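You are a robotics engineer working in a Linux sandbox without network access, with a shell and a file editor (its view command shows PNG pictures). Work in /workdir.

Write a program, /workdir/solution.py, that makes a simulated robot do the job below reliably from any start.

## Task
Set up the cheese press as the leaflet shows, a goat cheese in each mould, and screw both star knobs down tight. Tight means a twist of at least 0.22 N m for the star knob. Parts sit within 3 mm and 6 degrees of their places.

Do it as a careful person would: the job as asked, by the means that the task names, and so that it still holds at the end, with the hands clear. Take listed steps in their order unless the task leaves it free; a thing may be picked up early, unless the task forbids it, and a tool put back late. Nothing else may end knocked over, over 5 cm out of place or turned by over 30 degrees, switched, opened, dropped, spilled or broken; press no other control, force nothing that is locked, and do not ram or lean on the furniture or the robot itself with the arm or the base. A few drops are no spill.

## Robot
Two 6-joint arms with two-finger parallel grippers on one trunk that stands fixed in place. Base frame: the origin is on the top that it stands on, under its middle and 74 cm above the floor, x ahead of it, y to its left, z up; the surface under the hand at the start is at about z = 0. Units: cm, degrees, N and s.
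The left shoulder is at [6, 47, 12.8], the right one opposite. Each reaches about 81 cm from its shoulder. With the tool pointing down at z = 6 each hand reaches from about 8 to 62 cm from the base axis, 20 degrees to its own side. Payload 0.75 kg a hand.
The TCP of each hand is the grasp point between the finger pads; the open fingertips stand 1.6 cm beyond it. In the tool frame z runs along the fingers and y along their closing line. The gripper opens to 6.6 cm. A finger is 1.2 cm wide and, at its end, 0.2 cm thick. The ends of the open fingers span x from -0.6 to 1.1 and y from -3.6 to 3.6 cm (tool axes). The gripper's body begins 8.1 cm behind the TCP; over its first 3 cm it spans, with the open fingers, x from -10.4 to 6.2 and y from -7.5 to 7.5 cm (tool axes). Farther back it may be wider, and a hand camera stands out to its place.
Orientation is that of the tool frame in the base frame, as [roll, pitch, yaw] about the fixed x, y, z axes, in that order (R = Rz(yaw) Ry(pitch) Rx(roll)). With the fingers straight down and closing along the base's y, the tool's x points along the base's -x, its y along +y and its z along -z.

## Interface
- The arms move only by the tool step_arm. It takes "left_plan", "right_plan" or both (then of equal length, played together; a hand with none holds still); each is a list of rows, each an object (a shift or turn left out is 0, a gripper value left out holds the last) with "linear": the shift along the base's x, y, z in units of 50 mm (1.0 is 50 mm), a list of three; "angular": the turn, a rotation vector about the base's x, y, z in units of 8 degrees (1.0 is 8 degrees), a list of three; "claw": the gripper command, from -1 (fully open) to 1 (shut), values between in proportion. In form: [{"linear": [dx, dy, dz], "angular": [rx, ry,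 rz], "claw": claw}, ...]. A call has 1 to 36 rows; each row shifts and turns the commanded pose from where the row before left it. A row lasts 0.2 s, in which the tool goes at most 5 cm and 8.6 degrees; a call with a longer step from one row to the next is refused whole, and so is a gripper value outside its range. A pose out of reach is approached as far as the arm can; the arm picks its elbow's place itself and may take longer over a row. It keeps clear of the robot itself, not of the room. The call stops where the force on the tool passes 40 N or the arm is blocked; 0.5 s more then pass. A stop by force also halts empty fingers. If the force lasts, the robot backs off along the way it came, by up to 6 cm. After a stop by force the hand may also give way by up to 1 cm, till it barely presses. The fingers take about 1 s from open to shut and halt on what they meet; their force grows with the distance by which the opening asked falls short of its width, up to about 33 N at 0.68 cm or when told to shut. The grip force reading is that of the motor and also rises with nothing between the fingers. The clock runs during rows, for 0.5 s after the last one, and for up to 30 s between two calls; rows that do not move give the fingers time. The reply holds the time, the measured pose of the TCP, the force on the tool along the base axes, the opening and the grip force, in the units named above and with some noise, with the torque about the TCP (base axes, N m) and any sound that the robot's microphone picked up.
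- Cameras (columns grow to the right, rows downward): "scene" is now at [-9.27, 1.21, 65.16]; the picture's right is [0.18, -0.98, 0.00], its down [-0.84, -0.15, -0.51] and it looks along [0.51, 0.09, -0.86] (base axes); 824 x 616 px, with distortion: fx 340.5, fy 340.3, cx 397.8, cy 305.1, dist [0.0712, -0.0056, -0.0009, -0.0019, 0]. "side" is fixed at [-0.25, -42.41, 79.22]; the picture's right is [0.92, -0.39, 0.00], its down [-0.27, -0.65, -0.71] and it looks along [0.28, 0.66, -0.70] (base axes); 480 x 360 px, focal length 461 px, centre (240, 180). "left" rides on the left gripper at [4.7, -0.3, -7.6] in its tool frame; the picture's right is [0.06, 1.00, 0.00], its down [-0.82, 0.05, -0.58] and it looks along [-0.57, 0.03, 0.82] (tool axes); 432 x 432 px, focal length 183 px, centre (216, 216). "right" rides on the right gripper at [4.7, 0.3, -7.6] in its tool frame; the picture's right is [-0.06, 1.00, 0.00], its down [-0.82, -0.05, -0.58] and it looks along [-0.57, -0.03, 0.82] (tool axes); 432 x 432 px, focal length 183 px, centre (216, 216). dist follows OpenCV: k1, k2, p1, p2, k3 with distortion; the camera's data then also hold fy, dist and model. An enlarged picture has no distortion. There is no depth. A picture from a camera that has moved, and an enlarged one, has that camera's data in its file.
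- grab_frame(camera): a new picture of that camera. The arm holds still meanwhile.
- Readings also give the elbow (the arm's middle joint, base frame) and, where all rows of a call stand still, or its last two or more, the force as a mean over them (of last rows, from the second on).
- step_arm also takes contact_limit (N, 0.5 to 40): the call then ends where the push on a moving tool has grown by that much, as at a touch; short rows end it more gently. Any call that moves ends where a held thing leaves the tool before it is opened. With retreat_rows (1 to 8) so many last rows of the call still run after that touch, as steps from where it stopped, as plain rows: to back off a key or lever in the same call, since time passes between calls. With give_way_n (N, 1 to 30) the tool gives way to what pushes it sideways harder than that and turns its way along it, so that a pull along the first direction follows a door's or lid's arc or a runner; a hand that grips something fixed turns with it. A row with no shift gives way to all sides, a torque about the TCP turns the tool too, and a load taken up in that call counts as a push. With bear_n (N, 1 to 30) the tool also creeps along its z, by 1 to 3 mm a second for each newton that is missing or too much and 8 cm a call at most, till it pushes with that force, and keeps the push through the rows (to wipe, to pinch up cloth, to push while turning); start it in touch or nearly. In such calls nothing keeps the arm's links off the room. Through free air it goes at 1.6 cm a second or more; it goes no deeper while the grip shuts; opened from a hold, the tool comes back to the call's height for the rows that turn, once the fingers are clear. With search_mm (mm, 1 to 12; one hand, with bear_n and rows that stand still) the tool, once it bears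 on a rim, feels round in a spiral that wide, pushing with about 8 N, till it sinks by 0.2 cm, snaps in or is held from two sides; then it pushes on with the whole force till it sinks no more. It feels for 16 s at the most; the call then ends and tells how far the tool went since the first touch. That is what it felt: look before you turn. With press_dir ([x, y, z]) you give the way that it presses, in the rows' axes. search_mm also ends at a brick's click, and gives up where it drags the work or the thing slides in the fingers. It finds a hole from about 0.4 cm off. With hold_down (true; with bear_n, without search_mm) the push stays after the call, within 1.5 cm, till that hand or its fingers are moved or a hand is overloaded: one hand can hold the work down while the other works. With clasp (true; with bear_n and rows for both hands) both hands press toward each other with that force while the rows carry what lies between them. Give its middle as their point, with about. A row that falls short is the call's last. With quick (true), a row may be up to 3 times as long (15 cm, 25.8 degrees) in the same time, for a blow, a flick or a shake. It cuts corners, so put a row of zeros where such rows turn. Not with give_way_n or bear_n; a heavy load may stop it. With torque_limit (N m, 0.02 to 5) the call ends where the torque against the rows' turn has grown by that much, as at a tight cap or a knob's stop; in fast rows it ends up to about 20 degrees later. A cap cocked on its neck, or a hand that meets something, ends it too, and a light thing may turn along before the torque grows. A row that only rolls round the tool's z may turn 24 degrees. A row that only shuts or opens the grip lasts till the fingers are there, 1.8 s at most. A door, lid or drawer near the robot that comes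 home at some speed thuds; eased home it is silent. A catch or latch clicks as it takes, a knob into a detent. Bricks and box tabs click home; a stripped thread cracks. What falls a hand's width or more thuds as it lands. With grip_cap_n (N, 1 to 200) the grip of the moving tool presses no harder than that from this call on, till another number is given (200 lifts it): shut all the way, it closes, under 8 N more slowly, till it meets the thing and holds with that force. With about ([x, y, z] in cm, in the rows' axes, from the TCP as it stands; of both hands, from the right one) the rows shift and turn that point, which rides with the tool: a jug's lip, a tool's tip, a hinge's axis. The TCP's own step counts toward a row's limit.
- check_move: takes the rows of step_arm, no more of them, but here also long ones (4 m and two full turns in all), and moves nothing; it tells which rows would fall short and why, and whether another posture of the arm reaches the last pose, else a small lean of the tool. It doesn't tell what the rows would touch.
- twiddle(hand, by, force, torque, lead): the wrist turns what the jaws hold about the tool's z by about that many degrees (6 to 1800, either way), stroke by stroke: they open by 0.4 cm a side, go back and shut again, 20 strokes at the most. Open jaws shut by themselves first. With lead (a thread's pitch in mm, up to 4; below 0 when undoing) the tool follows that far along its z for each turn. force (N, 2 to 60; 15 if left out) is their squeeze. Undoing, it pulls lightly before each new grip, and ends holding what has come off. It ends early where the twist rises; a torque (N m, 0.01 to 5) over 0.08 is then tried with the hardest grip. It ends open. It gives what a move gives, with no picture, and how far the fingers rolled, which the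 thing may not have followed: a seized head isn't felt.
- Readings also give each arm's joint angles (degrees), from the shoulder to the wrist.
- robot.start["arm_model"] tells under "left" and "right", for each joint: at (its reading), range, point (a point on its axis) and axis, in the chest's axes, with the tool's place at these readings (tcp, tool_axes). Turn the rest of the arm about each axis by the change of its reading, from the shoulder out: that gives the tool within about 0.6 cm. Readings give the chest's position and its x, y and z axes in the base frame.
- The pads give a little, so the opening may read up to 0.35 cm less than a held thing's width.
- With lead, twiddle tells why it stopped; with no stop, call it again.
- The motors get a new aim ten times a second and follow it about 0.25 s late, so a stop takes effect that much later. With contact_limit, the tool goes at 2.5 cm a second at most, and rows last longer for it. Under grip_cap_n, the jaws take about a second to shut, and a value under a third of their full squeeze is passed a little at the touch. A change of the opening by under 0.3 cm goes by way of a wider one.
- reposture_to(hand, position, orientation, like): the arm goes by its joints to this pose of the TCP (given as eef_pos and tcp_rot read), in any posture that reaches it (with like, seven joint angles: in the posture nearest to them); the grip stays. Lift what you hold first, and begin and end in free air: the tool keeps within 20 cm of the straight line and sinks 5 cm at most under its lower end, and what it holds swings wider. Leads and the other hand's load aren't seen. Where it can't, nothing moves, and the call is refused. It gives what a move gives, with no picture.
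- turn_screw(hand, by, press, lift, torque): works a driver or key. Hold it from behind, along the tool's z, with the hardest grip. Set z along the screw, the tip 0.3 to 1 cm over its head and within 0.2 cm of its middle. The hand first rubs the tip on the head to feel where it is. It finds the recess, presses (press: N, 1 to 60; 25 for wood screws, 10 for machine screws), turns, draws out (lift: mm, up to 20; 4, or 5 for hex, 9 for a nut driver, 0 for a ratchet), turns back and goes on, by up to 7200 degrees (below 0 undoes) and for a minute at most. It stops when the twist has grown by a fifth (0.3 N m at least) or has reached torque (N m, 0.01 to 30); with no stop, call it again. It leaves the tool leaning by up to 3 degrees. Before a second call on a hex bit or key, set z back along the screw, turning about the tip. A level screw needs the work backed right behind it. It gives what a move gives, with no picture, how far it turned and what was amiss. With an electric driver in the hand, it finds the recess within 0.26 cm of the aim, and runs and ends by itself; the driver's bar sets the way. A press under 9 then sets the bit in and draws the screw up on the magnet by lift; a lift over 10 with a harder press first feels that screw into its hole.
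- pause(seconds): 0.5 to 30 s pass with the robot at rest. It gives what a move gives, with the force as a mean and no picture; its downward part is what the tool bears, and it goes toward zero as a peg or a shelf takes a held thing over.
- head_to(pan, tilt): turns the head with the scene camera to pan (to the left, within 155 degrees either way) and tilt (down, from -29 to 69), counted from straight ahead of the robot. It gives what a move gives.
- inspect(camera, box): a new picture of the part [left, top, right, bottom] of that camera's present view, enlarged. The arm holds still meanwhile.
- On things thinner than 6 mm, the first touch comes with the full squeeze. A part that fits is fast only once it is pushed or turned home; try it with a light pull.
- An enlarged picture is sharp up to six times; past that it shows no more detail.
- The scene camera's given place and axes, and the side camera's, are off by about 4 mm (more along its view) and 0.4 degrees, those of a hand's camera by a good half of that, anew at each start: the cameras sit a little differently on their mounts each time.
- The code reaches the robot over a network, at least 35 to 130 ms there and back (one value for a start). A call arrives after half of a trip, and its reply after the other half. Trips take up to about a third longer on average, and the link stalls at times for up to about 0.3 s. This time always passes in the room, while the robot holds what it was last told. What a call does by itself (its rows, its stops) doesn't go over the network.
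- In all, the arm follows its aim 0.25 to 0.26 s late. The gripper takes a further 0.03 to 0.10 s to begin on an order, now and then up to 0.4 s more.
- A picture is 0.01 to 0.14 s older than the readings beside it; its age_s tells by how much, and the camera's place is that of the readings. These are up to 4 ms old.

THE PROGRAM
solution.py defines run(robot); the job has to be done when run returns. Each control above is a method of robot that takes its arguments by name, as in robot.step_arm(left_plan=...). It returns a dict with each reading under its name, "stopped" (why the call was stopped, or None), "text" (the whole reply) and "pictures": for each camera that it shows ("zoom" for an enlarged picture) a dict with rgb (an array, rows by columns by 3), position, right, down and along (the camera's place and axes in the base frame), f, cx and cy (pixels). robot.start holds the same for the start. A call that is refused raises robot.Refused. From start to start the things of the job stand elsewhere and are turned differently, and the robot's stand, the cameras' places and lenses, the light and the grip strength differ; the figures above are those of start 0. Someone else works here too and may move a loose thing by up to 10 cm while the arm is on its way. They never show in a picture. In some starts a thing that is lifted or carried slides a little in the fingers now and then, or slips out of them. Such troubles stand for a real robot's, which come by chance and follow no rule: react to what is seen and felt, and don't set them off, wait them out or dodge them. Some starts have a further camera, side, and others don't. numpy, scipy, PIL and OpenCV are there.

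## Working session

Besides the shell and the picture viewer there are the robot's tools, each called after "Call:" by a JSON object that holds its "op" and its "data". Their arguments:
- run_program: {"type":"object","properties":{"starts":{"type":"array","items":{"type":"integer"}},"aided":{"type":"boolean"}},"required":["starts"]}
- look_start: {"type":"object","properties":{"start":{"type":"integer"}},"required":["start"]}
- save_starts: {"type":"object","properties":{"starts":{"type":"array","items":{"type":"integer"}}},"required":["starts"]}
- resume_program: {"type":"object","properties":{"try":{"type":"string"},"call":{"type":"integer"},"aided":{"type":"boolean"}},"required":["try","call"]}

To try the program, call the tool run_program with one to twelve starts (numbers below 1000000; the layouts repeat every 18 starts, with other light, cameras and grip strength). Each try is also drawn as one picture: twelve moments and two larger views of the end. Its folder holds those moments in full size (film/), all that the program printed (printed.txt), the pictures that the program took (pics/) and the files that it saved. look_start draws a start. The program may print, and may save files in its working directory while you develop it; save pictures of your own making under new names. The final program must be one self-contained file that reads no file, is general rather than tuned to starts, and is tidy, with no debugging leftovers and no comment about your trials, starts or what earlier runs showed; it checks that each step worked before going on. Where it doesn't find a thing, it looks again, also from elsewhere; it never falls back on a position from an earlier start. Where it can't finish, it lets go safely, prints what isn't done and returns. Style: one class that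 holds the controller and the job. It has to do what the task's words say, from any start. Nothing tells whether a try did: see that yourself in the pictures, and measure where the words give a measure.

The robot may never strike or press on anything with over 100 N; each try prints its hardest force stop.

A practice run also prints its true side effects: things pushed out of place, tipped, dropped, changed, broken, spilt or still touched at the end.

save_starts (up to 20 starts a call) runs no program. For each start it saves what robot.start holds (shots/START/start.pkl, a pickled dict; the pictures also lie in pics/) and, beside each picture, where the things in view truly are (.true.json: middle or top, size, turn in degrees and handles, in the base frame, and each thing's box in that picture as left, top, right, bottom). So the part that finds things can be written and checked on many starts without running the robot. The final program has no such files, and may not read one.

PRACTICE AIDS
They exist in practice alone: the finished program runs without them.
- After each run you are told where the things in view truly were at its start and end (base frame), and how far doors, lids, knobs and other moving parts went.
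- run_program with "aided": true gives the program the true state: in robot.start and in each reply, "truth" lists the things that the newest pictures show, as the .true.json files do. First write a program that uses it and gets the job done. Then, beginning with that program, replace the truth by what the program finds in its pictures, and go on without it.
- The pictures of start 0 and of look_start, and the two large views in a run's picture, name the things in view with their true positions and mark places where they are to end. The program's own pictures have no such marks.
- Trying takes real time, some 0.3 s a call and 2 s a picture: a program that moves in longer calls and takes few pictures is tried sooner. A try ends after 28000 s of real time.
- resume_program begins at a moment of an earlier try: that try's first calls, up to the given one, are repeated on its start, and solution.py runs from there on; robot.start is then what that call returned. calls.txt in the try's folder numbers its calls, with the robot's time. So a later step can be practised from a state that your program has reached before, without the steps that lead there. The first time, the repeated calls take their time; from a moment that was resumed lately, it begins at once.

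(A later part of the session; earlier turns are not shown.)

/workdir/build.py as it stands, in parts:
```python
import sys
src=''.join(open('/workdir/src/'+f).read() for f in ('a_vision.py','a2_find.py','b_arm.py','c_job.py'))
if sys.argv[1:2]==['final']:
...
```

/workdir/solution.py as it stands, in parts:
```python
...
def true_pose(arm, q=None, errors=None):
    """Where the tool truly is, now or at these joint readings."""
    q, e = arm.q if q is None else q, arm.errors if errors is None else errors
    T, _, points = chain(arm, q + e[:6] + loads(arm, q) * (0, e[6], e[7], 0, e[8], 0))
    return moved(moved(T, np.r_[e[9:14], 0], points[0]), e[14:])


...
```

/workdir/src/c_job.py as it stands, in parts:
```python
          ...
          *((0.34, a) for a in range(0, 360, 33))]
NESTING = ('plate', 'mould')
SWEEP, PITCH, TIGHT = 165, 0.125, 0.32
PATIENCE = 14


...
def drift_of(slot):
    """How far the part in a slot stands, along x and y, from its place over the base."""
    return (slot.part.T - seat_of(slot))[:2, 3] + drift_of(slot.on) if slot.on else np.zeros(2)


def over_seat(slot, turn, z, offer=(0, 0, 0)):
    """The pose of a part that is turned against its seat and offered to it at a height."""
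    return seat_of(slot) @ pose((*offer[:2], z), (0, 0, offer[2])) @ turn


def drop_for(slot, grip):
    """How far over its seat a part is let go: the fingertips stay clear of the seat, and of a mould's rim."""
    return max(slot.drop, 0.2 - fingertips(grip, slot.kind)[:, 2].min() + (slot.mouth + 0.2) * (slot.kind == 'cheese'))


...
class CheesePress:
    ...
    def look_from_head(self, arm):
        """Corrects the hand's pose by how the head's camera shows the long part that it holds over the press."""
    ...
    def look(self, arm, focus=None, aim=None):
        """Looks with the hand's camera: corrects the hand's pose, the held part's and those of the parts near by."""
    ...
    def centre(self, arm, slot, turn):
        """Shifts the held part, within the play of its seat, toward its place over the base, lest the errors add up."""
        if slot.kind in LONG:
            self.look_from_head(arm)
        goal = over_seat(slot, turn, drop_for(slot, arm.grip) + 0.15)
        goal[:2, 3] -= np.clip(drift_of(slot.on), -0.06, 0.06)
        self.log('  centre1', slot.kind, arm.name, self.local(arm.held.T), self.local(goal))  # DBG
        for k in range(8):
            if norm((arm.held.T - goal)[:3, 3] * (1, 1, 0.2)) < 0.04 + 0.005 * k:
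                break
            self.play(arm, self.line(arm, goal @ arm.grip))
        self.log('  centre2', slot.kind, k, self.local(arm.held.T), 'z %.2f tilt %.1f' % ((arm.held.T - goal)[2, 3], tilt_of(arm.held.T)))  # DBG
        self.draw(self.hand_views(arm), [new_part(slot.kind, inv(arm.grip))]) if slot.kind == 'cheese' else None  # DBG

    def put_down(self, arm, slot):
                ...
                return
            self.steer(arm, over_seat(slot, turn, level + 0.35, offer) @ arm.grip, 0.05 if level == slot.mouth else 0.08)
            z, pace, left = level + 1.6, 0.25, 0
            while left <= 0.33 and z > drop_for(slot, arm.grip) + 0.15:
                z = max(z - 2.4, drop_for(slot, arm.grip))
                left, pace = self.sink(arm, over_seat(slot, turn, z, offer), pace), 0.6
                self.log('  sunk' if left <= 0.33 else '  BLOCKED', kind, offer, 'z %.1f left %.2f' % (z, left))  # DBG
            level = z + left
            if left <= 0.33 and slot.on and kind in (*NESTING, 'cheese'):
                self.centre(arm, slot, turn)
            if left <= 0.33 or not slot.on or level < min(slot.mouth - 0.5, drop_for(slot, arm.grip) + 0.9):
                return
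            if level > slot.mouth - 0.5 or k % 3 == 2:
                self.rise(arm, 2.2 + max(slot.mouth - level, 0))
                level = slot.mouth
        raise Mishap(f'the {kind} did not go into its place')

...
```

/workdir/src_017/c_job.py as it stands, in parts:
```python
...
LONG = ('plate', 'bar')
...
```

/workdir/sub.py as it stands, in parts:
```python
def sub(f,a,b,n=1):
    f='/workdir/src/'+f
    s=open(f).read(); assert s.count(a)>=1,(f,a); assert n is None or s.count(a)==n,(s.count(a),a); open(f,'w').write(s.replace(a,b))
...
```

```bash
cd /workdir; grep -n "def centre" -A18 runs/029_start212/solution.py; grep -n "MISHAP" runs/029_start*/log.txt runs/030_start*/log.txt | cut -c1-150; grep -n "plate" runs/029_start218/log.txt | grep -v "look\|survey" | head -20 | cut -c1-200; sed -n 185,268p src/b_arm.py
```

```text
1834:    def centre(self, arm, slot, turn):
1835-        """Shifts a held plate or mould, within the play of its seat, toward its place over the base, lest errors add up."""
1836-        goal = over_seat(slot, turn, 0.25)
1837-        self.log('  centre0', slot.kind, arm.name, self.local(arm.held.T))  # DBG
1838-        if slot.kind == 'plate':
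1839-            self.look_from_head(arm)
1840-        else:
1841-            self.look(arm)
1842-            goal = shifted(over_seat(slot, turn, 0.25), np.clip((seat_of(slot.on) - slot.on.part.T)[:3, 3], -0.05, 0.05) * (1, 1, 0))
1843-        goal = over_seat(slot, turn, 0.25) if slot.kind == 'plate' else goal
1844-        self.log('  centre1', slot.kind, arm.name, self.local(arm.held.T), self.local(goal))  # DBG
1845-        for k in range(8):
1846-            if norm((arm.held.T - goal)[:2, 3]) < 0.035 + 0.005 * k:
1847-                break
1848-            self.play(arm, self.line(arm, goal @ arm.grip))
1849-        self.log('  centre2', slot.kind, k, self.local(arm.held.T), 'z %.2f tilt %.1f' % ((arm.held.T - goal)[2, 3] + 0.25, tilt_of(arm.held.T)))  # DBG
1850-        self.peek(arm)  # DBG
1851-
1852-    def put_down(self, arm, slot):
runs/029_start215/log.txt:43:  61   55 MISHAP the plate has slipped out of the fingers
runs/029_start215/log.txt:285: 367  367 MISHAP the cheese is not where it was
runs/029_start216/log.txt:51:  76   84 MISHAP the mould is not where it was
runs/029_start218/log.txt:45:  62   60 MISHAP the plate does not sit in its place
runs/029_start218/log.txt:382: 504  463 MISHAP the follower has turned in the fingers
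runs/029_start219/log.txt:165: 215  204 MISHAP the cheese is not where it was
runs/030_start228/log.txt:11:  18   31 MISHAP the plate is not where it was
runs/030_start230/log.txt:165: 218  211 MISHAP the cheese has slipped out of the fingers
runs/030_start233/log.txt:64:  92   98 MISHAP the mould has slipped out of the fingers
runs/030_start235/log.txt:162: 216  219 MISHAP the cheese has slipped out of the fingers
5:  11   16 ======== checkpoint plate
6:  11   16 plan plate loose right cost 0.5 [33.01 -4.34] yaw 95 [ 0.17  0.   -0.98] 
18:  30   37   gripped plate 6.16 22.1
36:  52   55   sunk plate (0, 0, 0) z 0.1 left -0.10
37:  52   55   centre0 plate right [-0.11  0.06]
40:  54   55   centre1 plate right [-0.08  0.05] [-0.  0.]
41:  56   57   centre2 plate 2 [ 0.01 -0.03] z 0.36 tilt 0.0
44:  62   60   examine plate True free 0.99 dz 0.26 tilt 4.9 seated 0.75 [-0.04  0.07]
45:  62   60 MISHAP the plate does not sit in its place
46:Trouble: the plate does not sit in its place.
49:  68   73 ======== checkpoint plate
50:  68   73 plan plate stray left cost 0.6 [17.02  5.85] yaw -81 [ 0.  0. -1.] 
63:  87   94   gripped plate 6.16 23.1
81: 108  106   sunk plate (0, 0, 0) z 0.1 left 0.05
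82: 108  106   centre0 plate left [0.04 0.  ]
85: 110  106   centre1 plate left [0.05 0.01] [0. 0.]
86: 118  114   centre2 plate 7 [0.04 0.02] z 0.25 tilt 0.1
89: 124  117   examine plate True free 0.98 dz -0.14 tilt 0.2 seated 0.99 [0.06 0.03]
    """By how much each set of points has to rise to pass over the table and the parts."""
    need = 1.0 - points[..., 2]
    for part in parts:
        gaps, tops = beside(part, points)
        need = np.maximum(need, np.where(gaps < margin, tops[:, None, None] + 1.4 - points[..., 2], 0).max(0))
    return np.maximum(need.max(1), 0)


def arch(heights):
    """The lowest curve without dips that lies over these heights."""
    n = len(heights)
    curve = np.array(heights, float)
    for i in range(n):
        for j in range(i + 2, n):
            curve[i:j + 1] = np.maximum(curve[i:j + 1], np.linspace(heights[i], heights[j], j - i + 1))
    return curve


# For each kind: its width between the pads, and the heights above its foot of the fingertips and of the pinch.
GRIPS = {'plate': (6.2, 0.5, 0.8), 'mould': (5.2, 3.2, 4.1), 'cheese': (4.3, 2.3, 3.0), 'follower': (1.7, 1.9, 2.8),
         'bar': (3.4, 0.25, 0.9), 'collar': (2.8, 0.12, 0.45), 'spring': (1.8, 1.6, 2.4), 'knob': (3.8, 1.0, 1.8)}
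SQUEEZE = dict(plate=25, mould=14, cheese=5, follower=20, bar=33, collar=20, spring=14, knob=33)
# The tilt from which a part safely falls upright.
RIGHTS_FROM = dict(plate=0, mould=22, cheese=25, follower=35, bar=0, collar=40, spring=12, knob=8)


def fingertips(tool, kind):
    """The corners of the fingertips of a hand that is shut on a part."""
    return put(tool, [(x, y * GRIPS[kind][0] / 2, TIP) for x in FINGER[-1, 1:3] for y in (-1, 1)])


def back_of(part):
    """Where a fingertip that comes down over a part's middle meets it."""
    if part.kind == 'plate':
        return put(part.T, (0, 0, 0.42))
    column = middle_of(part) + np.outer(np.arange(0, 4, 0.05), (0, 0, 1))
    return column[hides(part, column[:-1], column[0] + (0, 0, 50), 0).sum()]


def gape_for(kind):
    return min(GRIPS[kind][0] + (0.9 if kind == 'bar' else 1.4), OPEN)


def grip_of(kind, lean, side=0):
    """The tool's pose in the frame of a part that it holds, leaning about the closing line and sideways."""
    _, tips, pinch = GRIPS[kind]
    pad = 0 if kind == 'knob' else PAD_X + 0.4 * (lean > 0)
    T = pose((0, 0, pinch), (side, 0, 0)) @ pose(turn=(0, 180 + lean, 0)) @ pose((-pad, 0, pinch - tips - TIP))
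    return shifted(T, (0, 0, tips - fingertips(T, kind)[:, 2].min()))


def waist_grip(kind, lean):
    """A slanting grip across the middle of a round part, with which the hand can tilt it."""
    waist = GRIPS[kind][2] if kind in ('follower', 'knob') else height(kind) / 2
    depth = min(GRIPS[kind][0] / 4, 0.9 if abs(lean) < 90 else height(kind) - waist)
    T = pose((0, 0, waist), (0, 180 + lean, 0)) @ pose((-PAD_X, 0, depth - TIP))
    return shifted(T, (0, 0, min(height(kind) - 0.1 - fingertips(T, kind)[:, 2].max(), 0) * (abs(lean) > 90)))


def grips_for(kind, on_table, tilt):
    """The grips that suit a part which is tilted that far, each with a cost."""
    leans = {'knob': (0, -10, -20) if on_table else (0,), 'bar': (0, -8, -16, -24, -32)}.get(kind, (0, -10, -20, -30, 15, 22))
    sides = (0, -5, 5, -9, 9) if kind == 'bar' else (0,)
    grips = [((lean / 15) ** 2 + (side / 10) ** 2, grip_of(kind, lean, side)) for lean in leans for side in sides]
    if tilt > 15 and on_table and kind not in LONG:
        leans = (132, 138, 144) if tilt > 140 and kind not in REVERSIBLE else (42, 50, 58, 66, 78)
        grips += [(2, waist_grip(kind, way * lean)) for way in (-1, 1) for lean in leans]
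    return grips


def tipped(kind, grip):
    """The pose in which a part is set on the table: on its edge, where the hand would else lean too far.

    A part that was taken upside down is first laid on its side.
    """
    lean = np.degrees(np.arctan2(-grip[0, 2], -grip[2, 2]))
    most = RIGHTS_FROM[kind] if abs(lean) < 110 else 98
    part = new_part(kind, pose(turn=(0, -np.clip(lean - np.clip(lean, -32, 32), -most, most), 0)))
    return shifted(part.T, (0, 0, -lowest(part)))


def askew(grip):
    """Whether a held part lies off the axis that the wrist rolls about."""
    return norm(grip[:2, 3]) > 0.3 or tilt_of(grip) < 174
```

```bash
cd /workdir; grep -h "centre2" runs/029_start*/log.txt | awk '{print $4,$5}' | sort | uniq -c; grep -h "centre2" runs/030_start*/log.txt | awk '{print $4,$5}' | sort | uniq -c;  grep -h "centre2 plate" runs/029_start*/log.txt runs/030_start*/log.txt
```

```text
      9 mould 0
      3 mould 1
      2 mould 2
      2 mould 3
      7 mould 4
      4 mould 5
      3 mould 6
      6 mould 7
      2 plate 0
      3 plate 1
      2 plate 2
      2 plate 4
      2 plate 5
      1 plate 6
      1 plate 7
      2 cheese 1
      7 cheese 2
      2 cheese 3
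      5 cheese 4
      5 cheese 5
      4 cheese 6
     11 cheese 7
      6 mould 1
     12 mould 2
      3 mould 3
      6 mould 4
      2 mould 5
      6 mould 6
      1 mould 7
      2 plate 1
      4 plate 2
      3 plate 3
      2 plate 4
      1 plate 7
  54   46   centre2 plate 0 [ 0.02 -0.01] z 0.11 tilt 0.4
  56   57   centre2 plate 0 [0.01 0.01] z -0.01 tilt 0.1
  51   52   centre2 plate 1 [-0.03  0.02] z 0.20 tilt 0.1
 124  145   centre2 plate 2 [0.01 0.02] z 0.21 tilt 0.2
  61   62   centre2 plate 6 [-0.05 -0.02] z 0.29 tilt 0.1
  57   53   centre2 plate 5 [0.01 0.02] z 0.23 tilt 0.1
  56   57   centre2 plate 2 [ 0.01 -0.03] z 0.36 tilt 0.0
 118  114   centre2 plate 7 [0.04 0.02] z 0.25 tilt 0.1
  58   60   centre2 plate 4 [-0.04  0.04] z 0.25 tilt 0.2
  62   63   centre2 plate 5 [-0.04 -0.01] z 0.24 tilt 0.2
  80   77   centre2 plate 1 [-0.01 -0.  ] z 0.06 tilt 0.3
  53   54   centre2 plate 1 [ 0.02 -0.04] z 0.15 tilt 0.3
  60   58   centre2 plate 4 [0.01 0.02] z 0.46 tilt 0.2
  57   57   centre2 plate 3 [-0.01  0.04] z -0.05 tilt 0.2
  53   58   centre2 plate 1 [-0.03 -0.01] z -0.14 tilt 0.1
  60   62   centre2 plate 3 [ 0.04 -0.  ] z -0.03 tilt 0.1
  60   59   centre2 plate 2 [-0.02 -0.02] z -0.03 tilt 0.1
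  74   86   centre2 plate 3 [-0.04  0.01] z 0.01 tilt 0.1
  63   63   centre2 plate 7 [0.04 0.01] z 0.01 tilt 0.0
  55   49   centre2 plate 4 [-0.04 -0.02] z -0.01 tilt 0.2
  56   52   centre2 plate 1 [-0.   -0.03] z -0.07 tilt 0.3
  56   58   centre2 plate 4 [-0.01  0.01] z 0.11 tilt 0.2
  57   57   centre2 plate 2 [ 0.03 -0.  ] z -0.11 tilt 0.2
  60   63   centre2 plate 2 [-0.    0.05] z -0.06 tilt 0.0
  54   57   centre2 plate 2 [ 0.02 -0.04] z -0.09 tilt 0.1
```

```bash
cd /workdir; cp -r src src_030; cat > ed4.py <<'EOF'
from sub import *
sub('c_job.py', "NESTING = ('plate', 'mould')\n", "NESTING = ('plate', 'mould')\n# How far along the tool's x a part comes to rest from where it is let go.\nLANDING = dict(plate=0, mould=0.04, cheese=0.08)\n")
sub('c_job.py', """        if slot.kind in LONG:
            self.look_from_head(arm)
        goal = over_seat(slot, turn, drop_for(slot, arm.grip) + 0.15)
        goal[:2, 3] -= np.clip(drift_of(slot.on), -0.06, 0.06)
""", """        if slot.kind == 'plate':
            self.look_from_head(arm)
        elif slot.kind == 'mould':
            self.look(arm)
        goal = over_seat(slot, turn, drop_for(slot, arm.grip) + 0.12)
        goal[:2, 3] -= np.clip(drift_of(slot.on), -0.06, 0.06) + LANDING[slot.kind] * true_pose(arm)[:2, 0]
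""")
sub('c_job.py', "slot.on and kind in (*NESTING, 'cheese'):", "slot.on and kind in LANDING:")
EOF
python3 ed4.py; python3 build.py final; md5sum solution.py; wc solution.py; diff final_028.py solution.py; python3 -m pyflakes solution.py; awk 'length>125' solution.py | head; cat mock.py | head -60
```

```text
921220452b3552799ec1146c27467ff5  solution.py
  2102  14012 105974 solution.py
1058a1059,1061
> NESTING = ('plate', 'mould')
> # How far along the tool's x a part comes to rest from where it is let go.
> LANDING = dict(plate=0, mould=0.04, cheese=0.08)
1079c1082
<     slots += [new_slot('follower', mould, pose((0, 0, 4.2)), 1.4, 0.2) for mould in moulds]
---
>     slots += [new_slot('follower', mould, pose((0, 0, 4.2)), 1.4, 0.55) for mould in moulds]
1090a1094,1098
> def drift_of(slot):
>     """How far the part in a slot stands, along x and y, from its place over the base."""
>     return (slot.part.T - seat_of(slot))[:2, 3] + drift_of(slot.on) if slot.on else np.zeros(2)
> 
> 
1098c1106
<     return max(slot.drop, 0.2 - fingertips(grip, slot.kind)[:, 2].min() + slot.mouth * (slot.kind == 'cheese'))
---
>     return max(slot.drop, 0.2 - fingertips(grip, slot.kind)[:, 2].min() + (slot.mouth + 0.2) * (slot.kind == 'cheese'))
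1382a1391,1400
>     def gauge_press(self):
>         """Measures where the plate and the moulds sit within the play of their seats."""
>         views = self.press_views(ROD_TOP)
>         self.track_press(views)
>         before = [(p, p.T) for p in self.press_parts() if p.kind in NESTING]
>         fit(views, [(p, on_table(p.kind, 0.08)) for p, _ in before], self.parts, reaches=(4, 3, 2))
>         for part, T in before:
>             if part.score < 0.45:
>                 part.T = T
> 
1797a1816,1828
>     def centre(self, arm, slot, turn):
>         """Shifts the held part, within the play of its seat, toward its place over the base, lest the errors add up."""
>         if slot.kind == 'plate':
>             self.look_from_head(arm)
>         elif slot.kind == 'mould':
>             self.look(arm)
>         goal = over_seat(slot, turn, drop_for(slot, arm.grip) + 0.12)
>         goal[:2, 3] -= np.clip(drift_of(slot.on), -0.06, 0.06) + LANDING[slot.kind] * true_pose(arm)[:2, 0]
>         for k in range(8):
>             if norm((arm.held.T - goal)[:3, 3] * (1, 1, 0.2)) < 0.04 + 0.005 * k:
>                 break
>             self.play(arm, self.line(arm, goal @ arm.grip))
> 
1820a1852,1853
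>             if left <= 0.33 and slot.on and kind in LANDING:
>                 self.centre(arm, slot, turn)
1876a1910,1911
>         if way.slot.on and way.slot.on.kind in NESTING:
>             self.gauge_press()
    return (np.linspace(points[4], points[2], 12)[:8, None] + [(-2, 0, -3), (2, 0, -3), (0, -2, -3), (0, 2, -3)]).reshape(-1, 3)
    leans = {'knob': (0, -10, -20) if on_table else (0,), 'bar': (0, -8, -16, -24, -32)}.get(kind, (0, -10, -20, -30, 15, 22))
        """The arm, its pose on a part's back and the shift that bring the part to where it has more room, a long one flat."""
            if part.score < (0.7 if kind in LONG and part.state == 'loose' else 0.5) or norm(middle_of(part) - expected) > 0.9:
        place = over_seat(slot, turn, slot.mouth + 2) @ pose((2, 0, 0)) if on_rod else over_seat(slot, turn, slot.mouth + 3.3)
"""offline mock robot: python3 mock.py LAYOUT [trouble...]"""
import sys,os,pickle,glob,time
import numpy as np, cv2
L=int(sys.argv[1]); TROUBLE=sys.argv[2:]
d=f'/workdir/mock/{L}'; os.system(f'rm -rf {d}'); os.makedirs(d); os.chdir(d)
exec(compile(open('/workdir/solution.py').read(),'solution.py','exec'))
rng=np.random.default_rng(L)
COL={'base':'wood','bar':'wood','plate':'teal','mould':'grey','cheese':'cream','follower':'yellow','spring':'red','knob':'grey','collar':'grey','board':'blue'}
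def colour(name): return np.exp(np.log(np.array([165,150,135.]))+np.linalg.solve(HUE_AXES,HUES[name]))
def cast(s,o,D,bore):
    n=len(D); o=o-(s.x,0,0); D=np.where(np.abs(D)<1e-7,1e-7,D)
    a,b=(s.z0-o[2])/D[:,2],(s.z1-o[2])/D[:,2]; t0,t1=np.minimum(a,b),np.maximum(a,b); N=np.tile([0,0,1.],(n,1))*np.sign(-D[:,2:])
    if s.half:
        for k in(0,1):
            a,b=(-s.half[k]-o[k])/D[:,k],(s.half[k]-o[k])/D[:,k]; lo=np.minimum(a,b); m=lo>t0
            N[m]=np.eye(3)[k]*np.sign(-D[m,k:k+1]); t0=np.maximum(t0,lo); t1=np.minimum(t1,np.maximum(a,b))
        return np.where((t0<t1)&(t0>0),t0,np.inf),N
    if not s.lines:
        t=np.full(n,np.inf)
        for j,u in enumerate(np.linspace(0,1,14)):
            tt=t0+u*(t1-t0); P=o+tt[:,None]*D; m=(np.hypot(P[:,0],P[:,1])<s.r+.19*np.cos(6*np.arctan2(P[:,1],P[:,0])))&np.isinf(t)
            t[m]=tt[m]
            if j: N[m]=P[m]*(1,1,0)/s.r
        return t,N
    A=(D[:,:2]**2).sum(1); B=D[:,:2]@o[:2]
    def roots(r):
        q=B*B-A*(o[:2]@o[:2]-r*r); w=np.sqrt(np.maximum(q,0)); return np.where(q>0,(-B-w)/A,np.inf),np.where(q>0,(-B+w)/A,-np.inf)
    a,b=roots(s.r); m=(a>t0)&np.isfinite(a); N[m]=(o+a[m,None]*D[m])*(1,1,0)/s.r; t0=np.maximum(t0,a); t1=np.minimum(t1,b)
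    if bore:
        a,b=roots(bore); m=(a<t0)&(t0<b); t0=np.where(m,b,t0); N[m]=-(o+b[m,None]*D[m])*(1,1,0)/bore
    return np.where((t0<t1)&(t0>0),t0,np.inf),N
class Mock:
    class Refused(Exception): pass
    def __init__(s):
        st=pickle.load(open(f'/workdir/shots/{L}/start.pkl','rb')); s.st=st; s.clock=0.
        c=pickle.load(open(sorted(glob.glob(f'/workdir/runs/015_start{L}/ck/*.pkl'))[0],'rb'))
        s.parts=[new_part(p.kind,p.T) for p in c[3]['parts']]; s.base=s.parts[0]
        _print({k:n-sum(p.kind==k for p in s.parts) for k,n in WANTED.items()})
        for p in s.parts: p.turns=None
        s.arms={}
        for n in('left','right'):
            a=new_arm(n,st['arm_model'][n],st['chest position']); a.q=np.array(st[n+'_joint angles'])[JOINTS]; a.opening=6.6
            a.errors[:14]=rng.normal(size=14)*ARM_SPREAD[:14]*.6; a.cmd=chain(a,a.q-play_of(a,a.q)[1])[0]; a.twist=0
            a.mount0=inv(chain(a,a.q)[0])@new_view(st['pictures'][n]).T; a.mount=shifted(a.mount0,rng.normal(size=3)*.15); a.qc=a.q-play_of(a,a.q)[1]
            s.arms[n]=a
        s.eye0=new_view(st['pictures']['scene']).T; s.eye=moved(s.eye0,rng.normal(size=6)*.3)
        s.start={**st,**s.reply()}; s.picks=0
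    def reply(s,stopped=None):
        r=dict(clock=s.clock,stopped=stopped,text='')
        for n,a in s.arms.items():
            T=chain(a,a.q)[0]; r[n+'_eef_pos']=T[:3,3].round(2).tolist(); r[n+'_tcp_rot']=Rotation.from_matrix(T[:3,:3]).as_euler('xyz',degrees=True).round(1).tolist()
            r[n+'_joint angles']=np.insert(a.q,2,0).round(1).tolist(); r[n+'_opening']=a.opening; r[n+'_torque']=[0,0,a.twist]; r[n+'_contact_force']=[0,0,0]; r[n+'_finger_force']=0
        return r
    def pause(s,seconds): s.clock+=seconds; return s.reply()
    def head_to(s,pan,tilt): return s.reply()
    def drop(s,p):
        for z,T in s.seats(p.kind):
            if norm((p.T-T)[:2,3])<.6 and -.8<p.T[2,3]-z<(3.5 if p.kind=='cheese' else 1) and tilt_of(p.T)<10:
                _print('  mock: set',p.kind,(p.T-T)[:3,3].round(2),round(tilt_of(p.T),1)); p.T=upright(p.T,T[:3,3]); return
        _print('  mock: table',p.kind,p.T[:3,3].round(2),round(lowest(p),2),round(tilt_of(p.T),1))
python3.13: No module named pyflakes
```

```bash
cd /workdir; grep -l Traceback runs/*/log.txt | tail -20; for f in $(grep -l Traceback runs/0[12]*/log.txt); do echo $f; grep -B3 -E "^[A-Za-z.]*Error" $f | tail -4; done; tail -40 mock.py | head -60
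```

```text
runs/015_start0/log.txt
runs/015_start4/log.txt
runs/015_start5/log.txt
runs/022_start64/log.txt
runs/022_start65/log.txt
runs/022_start67/log.txt
runs/027_start128/log.txt
runs/027_start129/log.txt
runs/015_start0/log.txt
runs/015_start4/log.txt
runs/015_start5/log.txt
runs/022_start64/log.txt
  File "solution.py", line 2069, in _trouble
    self.play(arm, path[:max(1, int(share * len(path)))])
                                            ~~~^^^^^^
TypeError: object of type 'NoneType' has no len()
runs/022_start65/log.txt
  File "solution.py", line 2069, in _trouble
    self.play(arm, path[:max(1, int(share * len(path)))])
                                            ~~~^^^^^^
TypeError: object of type 'NoneType' has no len()
runs/022_start67/log.txt
  File "solution.py", line 2069, in _trouble
    self.play(arm, path[:max(1, int(share * len(path)))])
                                            ~~~^^^^^^
TypeError: object of type 'NoneType' has no len()
runs/027_start128/log.txt
  File "solution.py", line 2214, in _trouble
    self.travel(arm, min(Ts, key=lambda x: x[0])[1] @ arm.grip)
                     ~~~^^^^^^^^^^^^^^^^^^^^^^^^
ValueError: min() iterable argument is empty
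runs/027_start129/log.txt
  File "solution.py", line 2214, in _trouble
    self.travel(arm, min(Ts, key=lambda x: x[0])[1] @ arm.grip)
                     ~~~^^^^^^^^^^^^^^^^^^^^^^^^
ValueError: min() iterable argument is empty
                    near=[(norm(put(p.T,(0,0,GRIPS[p.kind][2] if tilt_of(p.T)<15 else height(p.kind)*.6))-put(T,(PAD_X,0,.8))),p) for p in s.parts if p.kind in GRIPS and GRIPS[p.kind][0]>want]
                    dist,p=min(near,key=lambda x:x[0]) if near else (9,None)
                    if dist<2:
                        off=put(inv(T),put(p.T,(0,0,GRIPS[p.kind][2])))
                        if p.turns is None: p.T=shifted(p.T,-off[1]*T[:3,1]); s.picks+=1; _print('  mock: pick',s.picks,p.kind,off.round(2))
                        a.held,a.grip,a.z0=p,inv(p.T)@T,p.T[2,3]; a.opening=GRIPS[p.kind][0]-.1
                if not a.held: a.opening=want
        return s.reply()
    def render(s,T,f,c,w,h,arm):
        v,u=np.indices((h,w)); rays=np.stack([(u+.5-c[0])/f,(v+.5-c[1])/f,np.ones((h,w))],-1)@T[:3,:3].T; eye=T[:3,3]
        depth=np.where(rays[...,2]<0,-eye[2]/rays[...,2],999.); im=np.zeros((h,w,3))+colour('table'); view=Record(T=T,f=f,centre=np.array(c)-.5,free=np.ones((h,w),np.uint8))
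        sheet=pose((51,13,0),(0,-62,0)); im[silhouette(view,[put(sheet,[(x,y,0) for x in(0,10,20,30) for y in np.linspace(-21,21,9)])])]=(215,220,235)
        for p in s.parts:
            for k,sol in enumerate(SHAPES[p.kind]+[disc(2.5,0,.4)]*(p.kind=='mould')):
                if not sol.solid: continue
                if p.kind=='base' and k in(1,2): sol=disc(.385,2,16.2,sol.x)
                m=silhouette(view,[put(p.T,rims(sol))],2)
                if not m.any(): continue
                o=put(inv(p.T),eye); D=rays[m]@p.T[:3,:3]; t,N=cast(sol,o,D,{'mould':2.37,'collar':.45,'spring':.58}.get(p.kind,0)*(k==0))
                col=colour('grey' if p.kind=='base' and k else COL[p.kind])*(.72+.3*np.clip(N@p.T[:3,:3].T@(-.3,.2,.93),-.2,1))[:,None]
                P=o+np.minimum(t,999)[:,None]*D
                for r in SHAPES[p.kind]:
                    if not r.solid and p.kind in LONG: col[(np.hypot(P[:,0]-r.x,P[:,1])<r.r)&(N[:,2]>.5)]*=.75
                k=t<depth[m]; idx=tuple(i[k] for i in np.nonzero(m)); depth[idx]=t[k]; im[idx]=col[k]
        if arm:
            tool=true_pose(arm)
            for side in(-1,1):
                rim=[(x,side*(arm.opening/2+y),z) for x,z,th in((1.25,.35,.5),(.85,1.55,.2),(-.2,1.55,.2),(-.9,-3.1,1.5),(2.5,-3.1,1.5)) for y in(0,th)]
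                hull=cv2.convexHull((project(view,put(tool,rim))*16).astype(np.int32)); m=np.zeros((h,w),np.uint8); cv2.fillConvexPoly(m,hull,255,cv2.LINE_AA,4)
                al=m[...,None]/255*(depth>8.5)[...,None]; im=im*(1-al)+al*30
        return np.clip(cv2.GaussianBlur(im,(0,0),.6)+rng.normal(size=im.shape)*2,0,255).astype(np.uint8)
    def shot(s,camera,box):
        a=s.arms.get(camera); s.clock+=.1
        T0,T,f,c,w,h=(chain(a,a.q)[0]@a.mount0,true_pose(a)@a.mount,183.,(216,216),432,432) if a else (s.eye0,s.eye,340.,(398,305),824,616)
        box=box or (0,0,w,h); assert 0<=box[0]<box[2]<=w and 0<=box[1]<box[3]<=h,box
        k=w/(box[2]-box[0]); f*=k; c=((c[0]-box[0])*k,(c[1]-box[1])*k)
        return dict(rgb=s.render(T,f,c,w,h,a),position=T0[:3,3],right=T0[:3,0],down=T0[:3,1],along=T0[:3,2],f=f,cx=c[0],cy=c[1])
    def inspect(s,camera,box): return dict(pictures=dict(zoom=s.shot(camera,box)))
    def grab_frame(s,camera): return dict(pictures={camera:s.shot(camera,None)})
m=Mock(); t=time.time(); run(m); _print('done',m.clock,time.time()-t)
```

```bash
cd /workdir; sed -n 175,430p src/a_vision.py
```

```text
        rows.append(np.c_[points, np.broadcast_to(tangent, (n, 3)), np.broadcast_to(out, (n, 3)),
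                          np.broadcast_to(sign, n), np.broadcast_to(weight, n)][keep])

    for s in SHAPES[part.kind]:
        if not s.weight:
            continue
        n = len(s.rim)
        facing = ((eye[:2] - s.rim) * s.out).sum(1) > 0
        tangent = np.c_[-s.out[:, 1], s.out[:, 0], np.zeros(n)]
        for z, up in ((s.z1, 1), (s.z0, -1))[:1 + s.feet]:
            face = (eye[2] - z) * up > 0
            points = np.c_[s.rim - s.inset * s.out, np.full(n, z - up * s.inset)]
            if not s.solid:
                add(points, tangent, np.c_[s.out, np.zeros(n)], s.sign, s.weight, np.full(n, face or not s.r))
                continue
            out = np.c_[s.out, np.full(n, up)]
            add(points, tangent, out, s.sign, s.weight, facing != face)
            add(points, tangent, out, 0, 0.4 * s.weight, facing & face & s.creases)
        way = eye[:2] - (s.x, 0)
        if s.lines and norm(way) > 1.05 * s.r:
            z = np.linspace(s.z0, s.z1, int(np.clip(5 * (s.z1 - s.z0), 3, 14)) + 2)[1:-1]
            for side in (-1, 1):
                a = np.arctan2(way[1], way[0]) + side * np.arccos(s.r / norm(way))
                out = np.array([np.cos(a), np.sin(a), 0])
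                add(np.outer(z, (0, 0, 1)) + s.r * out + (s.x, 0, 0), (0, 0, 1), out, s.sign, s.weight, z == z)
    E = np.vstack(rows)
    R = part.T[:3, :3]
    return np.c_[put(part.T, E[:, :3]), E[:, 3:6] @ R.T, E[:, 6:9] @ R.T, E[:, 9:]]


def hides(part, points, eye, margin):
    """Which of the points the part, grown by the margin, hides from the eye."""
    back = inv(part.T)
    P = put(back, points)
    D = put(back, eye) - P
    D[np.abs(D) < 1e-6] = 1e-6
    hidden = np.zeros(len(P), bool)
    for s in SHAPES[part.kind]:
        if not s.solid:
            continue
        Q = P - (s.x, 0, 0)
        slack = margin - s.inset
        spans = [(2, s.z0 - min(slack, 0), s.z1 + min(slack, 0))]
        if s.half:
            spans += [(k, -s.half[k] - slack, s.half[k] + slack) for k in (0, 1)]
        t0, t1 = np.zeros(len(P)), np.ones(len(P))
        for k, low, high in spans:
            a, b = (low - Q[:, k]) / D[:, k], (high - Q[:, k]) / D[:, k]
            t0, t1 = np.maximum(t0, np.minimum(a, b)), np.minimum(t1, np.maximum(a, b))
        hit = t0 < t1
        if s.r:
            def off(t):
                return np.hypot(Q[:, 0] + t * D[:, 0], Q[:, 1] + t * D[:, 1])
            nearest = -(Q[:, :2] * D[:, :2]).sum(1) / (D[:, :2] ** 2).sum(1)
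            hit &= (off(np.clip(nearest, t0, t1)) < s.r + slack) & (np.maximum(off(t0), off(t1)) > s.bore - slack)
        hidden |= hit
    return hidden


# ---------------------------------------------------------------- pictures


def new_view(picture):
    """A picture with its camera; the pose's axes are the picture's right, its down and the line of sight."""
    u, _, vt = np.linalg.svd(np.array([picture['right'], picture['down'], picture['along']], float).T)
    T = pose(picture['position'])
    T[:3, :3] = u @ vt
    rgb = cv2.GaussianBlur(np.asarray(picture['rgb'], np.float32), (0, 0), 0.8)
    return Record(T=T, f=picture['f'], centre=np.array([picture['cx'], picture['cy']]) - 0.5, rgb=rgb,
                  log=np.log(rgb + 12), free=np.ones(rgb.shape[:2], np.uint8))


def project(view, points):
    q = (np.asarray(points, float) - view.T[:3, 3]) @ view.T[:3, :3]
    return q[..., :2] / np.maximum(q[..., 2:], 0.1) * view.f + view.centre


def on_level(view, pixels, z):
    """Where the lines of sight of these pixels meet the height z."""
    pixels = np.asarray(pixels, float)
    rays = np.concatenate([(pixels - view.centre) / view.f, np.ones(pixels.shape[:-1] + (1,))], -1) @ view.T[:3, :3].T
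    return view.T[:3, 3] + rays * ((z - view.T[2, 3]) / np.minimum(rays[..., 2:], -1e-3))


def sample(image, pixels):
    """The image's values at a two-dimensional array of places."""
    pixels = np.clip(pixels, -9, 9999).astype(np.float32)
    return cv2.remap(image, pixels[..., 0], pixels[..., 1], cv2.INTER_LINEAR, borderMode=cv2.BORDER_REPLICATE)


def in_view(view, pixels, border=3):
    h, w = view.free.shape
    u, v = np.rint(np.clip(pixels, -9, 9999)).astype(int).T
    inside = (u >= border) & (u < w - border) & (v >= border) & (v < h - border)
    return (inside & (view.free[np.clip(v, 0, h - 1), np.clip(u, 0, w - 1)] > 0)).T


def outline(view, part, others=()):
    """The edge points of a part that the view shows, with their pixels and outward normals in the picture."""
    eye = view.T[:3, 3]
    E = edges_of(part, eye)
    E = E[in_view(view, project(view, E[:, :3])) & ((E[:, :3] - eye) @ view.T[:3, 2] > 1)]
    for other in others:
        if len(E):
            E = E[~hides(other, E[:, :3], eye, -0.04 if other is part else 0.12)]
    P = E[:, :3]
    uv = project(view, P)
    along = project(view, P + 0.01 * E[:, 3:6]) - uv
    n = along[:, ::-1] * [1, -1] / (np.linalg.norm(along, axis=1, keepdims=True) + 1e-9)
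    n *= np.where(((project(view, P + 0.01 * E[:, 6:9]) - uv) * n).sum(1) < 0, -1, 1)[:, None]
    return Record(P=P, uv=uv, n=n, sign=E[:, 9], weight=E[:, 10])


def contrast(view, kind, line, at, width):
    """How clear an edge there is at each of the places tried for each point of the outline: up to 1."""
    mix, clear = TINTS[kind]
    step = sample(view.log, at - width * line.n[:, None]) - sample(view.log, at + width * line.n[:, None])
    signed = np.clip(step @ np.float32(mix) / clear, -0.5, 1)
    step = np.abs(step)
    any_way = np.minimum(np.maximum(np.maximum(step[..., 0], step[..., 1]), step[..., 2]) / 0.16, 1) * 1.3 - 0.3
    return np.where(line.sign[:, None] > 0, signed, any_way) * in_view(view, at, 0)


def search(views, parts, others, reach, about, budget=500, leads=1):
    """The common motion of the parts, within reach in each of six ways, that lays them best on the views' edges.

    It goes from coarse to fine, follows so many leads, and gives the motion as a pose and the outlines' match there.
    """
    lines = [(view, p.kind, outline(view, p, others)) for view in views for p in parts]
    stride = 1 + sum(len(line.P) for *_, line in lines) // 300
    lines = [(view, kind, Record(**{k: v[::stride] for k, v in vars(line).items()}))
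             for view, kind, line in lines if len(line.P) > 3]
    length = max(sum(line.weight.sum() for *_, line in lines), 12)
    ways = np.flatnonzero(reach)

    def refine(motion, reach, leads):
        nudged = [moved(motion, 0.01 * np.eye(6)[k], about) for k in ways]
        flows = []
        for view, _, line in lines:
            line.uv = project(view, put(motion, line.P))
            flows.append(np.stack([project(view, put(T, line.P)) - line.uv for T in nudged], 1) * 100)
        pace = np.sqrt(np.median((np.vstack(flows) ** 2).sum(2), 0)) + 1e-6
        width = 1.3
        while np.prod(2 * np.ceil(reach * pace / width) + 1) > budget:
            width *= 1.15
        axes = [np.linspace(-r, r, 2 * int(np.ceil(r * p / width)) + 1) for r, p in zip(reach, pace)]
        steps = np.stack(np.meshgrid(*axes), -1).reshape(-1, len(ways))
        total = sum(line.weight @ contrast(view, kind, line, line.uv[:, None] + steps @ flow, max(1.5, 0.8 * width))
                    for (view, kind, line), flow in zip(lines, flows)) / length
        doubts, results = 0.02 * ((steps / reach) ** 2).sum(1), []
        for _ in range(leads if width > 1.6 else 1):
            k = (total - doubts).argmax()
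            result = moved(motion, steps[k] @ np.eye(6)[ways], about), float(total[k])
            if width > 1.6:
                result = refine(result[0], np.minimum(0.7 * reach, 1.4 * width / pace), 1)
            results.append((result[1] - doubts[k], result))
            doubts[(np.abs(steps - steps[k]) * pace < 1.6 * width).all(1)] = 9
        return max(results, key=lambda pair: pair[0])[1]
    return refine(np.eye(4), np.array(reach, float)[ways], leads) if lines else (np.eye(4), 0.0)


def nearest_edges(view, kind, line, reach):
    """For each point of the outline, how far along its normal the picture's edge lies, and how clear it is."""
    s = np.arange(-reach - 1.5, reach + 1.6, 0.5)
    at = line.uv[:, None] + s[:, None] * line.n[:, None]
    side = (line.n[:, ::-1] * [1, -1])[:, None]
    profile = (sample(view.rgb, at - side) + sample(view.rgb, at) + sample(view.rgb, at + side)) / 3
    slope = np.linalg.norm(profile[:, 3:-1] - profile[:, 1:-3], axis=2)
    log = np.log(profile + 12)
    step = log[:, :-6] - log[:, 6:]
    mix, clear = TINTS[kind]
    clarity = np.where(line.sign[:, None] > 0, step @ np.float32(mix) / clear, np.abs(step).max(2) / 0.12)
    a, b, c = slope[:, :-2], slope[:, 1:-1], slope[:, 2:]
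    merit = (b >= a) & (b >= c) & (clarity > 0.3)
    merit = merit * np.sqrt(b * np.clip(clarity, 0, 1.5)) * np.exp(-0.7 * (s[3:-3] / reach) ** 2)
    pick = np.arange(len(merit)), merit.argmax(1)
    a, b, c = a[pick], b[pick], c[pick]
    offset = s[3:-3][pick[1]] + np.clip(0.25 * (a - c) / np.minimum(a - 2 * b + c, -1e-3), -0.5, 0.5)
    return offset, np.clip(clarity[pick], 0, 1) * (merit[pick] > 0)


def spread(shift, turn):
    """The covariance of a pose with these standard deviations, each given for all three axes or for each one."""
    return np.diag(np.r_[np.broadcast_to(shift, 3), np.broadcast_to(turn, 3)].astype(float) ** 2)


FIXED = spread(0, 0)


def on_table(kind, shift):
    """The covariance of a part that stands on a level surface."""
    return spread((shift, shift, 0), (0, 0, (kind in SYMMETRY) * shift * (30 if kind == 'knob' else 5)))


def fit(views, parts, others=(), camera=FIXED, reaches=(4, 2.5, 2), off=()):
    """Moves parts, and the views' common camera, till the outlines lie on the pictures' edges.

    parts holds pairs of a part and its covariance; off tells how far the camera, and then each part, already is from
    where it was expected. Each part gets a score: the share of its outline that was found. The new covariance of
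    the camera and of each part is returned.
    """
    doubt = block_diag(camera, *(doubt for _, doubt in parts))
    free = np.diag(doubt) > 0
    prior = inv(doubt[np.ix_(free, free)])
    total = np.r_[off, np.zeros(len(free) - len(off))]
    for reach in reaches:
        A, residuals, sigmas, weights, owners, shown = [], [], [], [], [], []
        for view, (k, (part, _)) in itertools.product(views, enumerate(parts)):
            eye, R = view.T[:3, 3], view.T[:3, :3]
            line = outline(view, part, others)
            part.score = part.shown = 0.0
            if not len(line.P):
                continue
            offset, clarity = nearest_edges(view, part.kind, line, reach)
            q = (line.P - eye) @ R
            scale = view.f / q[:, 2]
            g = np.c_[line.n, -(line.n * q[:, :2]).sum(1) / q[:, 2]] * scale[:, None] @ R.T
            rows = np.zeros((len(g), len(free)))
            rows[:, :6] = -np.c_[g, np.radians(np.cross(line.P - eye, g))]
            rows[:, 6 * k + 6:6 * k + 12] = np.c_[g, np.radians(np.cross(line.P - part.T[:3, 3], g))]
            A.append(rows[:, free])
            residuals.append(offset)
            sigmas.append(np.hypot(0.35, 0.012 * scale))
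            weights.append(line.weight * clarity)
            shown.append(line.weight)
            owners.append(np.full(len(g), k))
        if not A:
            break
        A, (r, sigma, weight, owner, shown) = np.vstack(A), map(np.concatenate, (residuals, sigmas, weights, owners, shown))
        step = np.zeros(len(free))
        for softness in np.linspace(reach / 2, 0, 6) if free.any() else ():
            w = weight / (1 + ((r - A @ step[free]) / (1.3 * sigma + softness)) ** 2) ** 2 / (2 * sigma) ** 2
            doubt[np.ix_(free, free)] = left = inv((A.T * w) @ A + prior)
            step[free] = left @ (A.T @ (w * r) - prior @ total[free])
        total += step
        for view in views:
            view.T = moved(view.T, step[:6])
        found = np.minimum(2 * weight, shown) * (np.abs(r - A @ step[free]) < 0.3 + 1.5 * sigma)
        for k, (part, _) in enumerate(parts):
            part.T = moved(part.T, step[6 * k + 6:6 * k + 12])
            part.shown = float(shown[owner == k].sum())
            part.score = float(found[owner == k].sum() / max(part.shown, 12))
    return [doubt[k:k + 6, k:k + 6] for k in range(0, len(doubt), 6)]


def share_found(parts):
    """The share of these parts' outlines that their last fit found."""
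    return sum(p.score * p.shown for p in parts) / max(sum(p.shown for p in parts), 12)


def settle_on(views, part, others, reach, turn=0.0):
    """Slides and turns a standing part to where the views show it; gives the match of its outline."""
    turn = 30 if part.kind == 'knob' else turn * (part.kind in SYMMETRY)
    motion, match = search(views, [part], others, (reach, reach, 0, 0, 0, turn), part.T[:3, 3], 1500 if turn else 500)
    part.T = motion @ part.T
    return match
```

```bash
cd /workdir; cp solution.py final_031.py; cp -r src src_031; grep -n "open(\|DBG\|pickle\|self.log\|self.draw\|truth" solution.py | head
```

```text
(no output)
```

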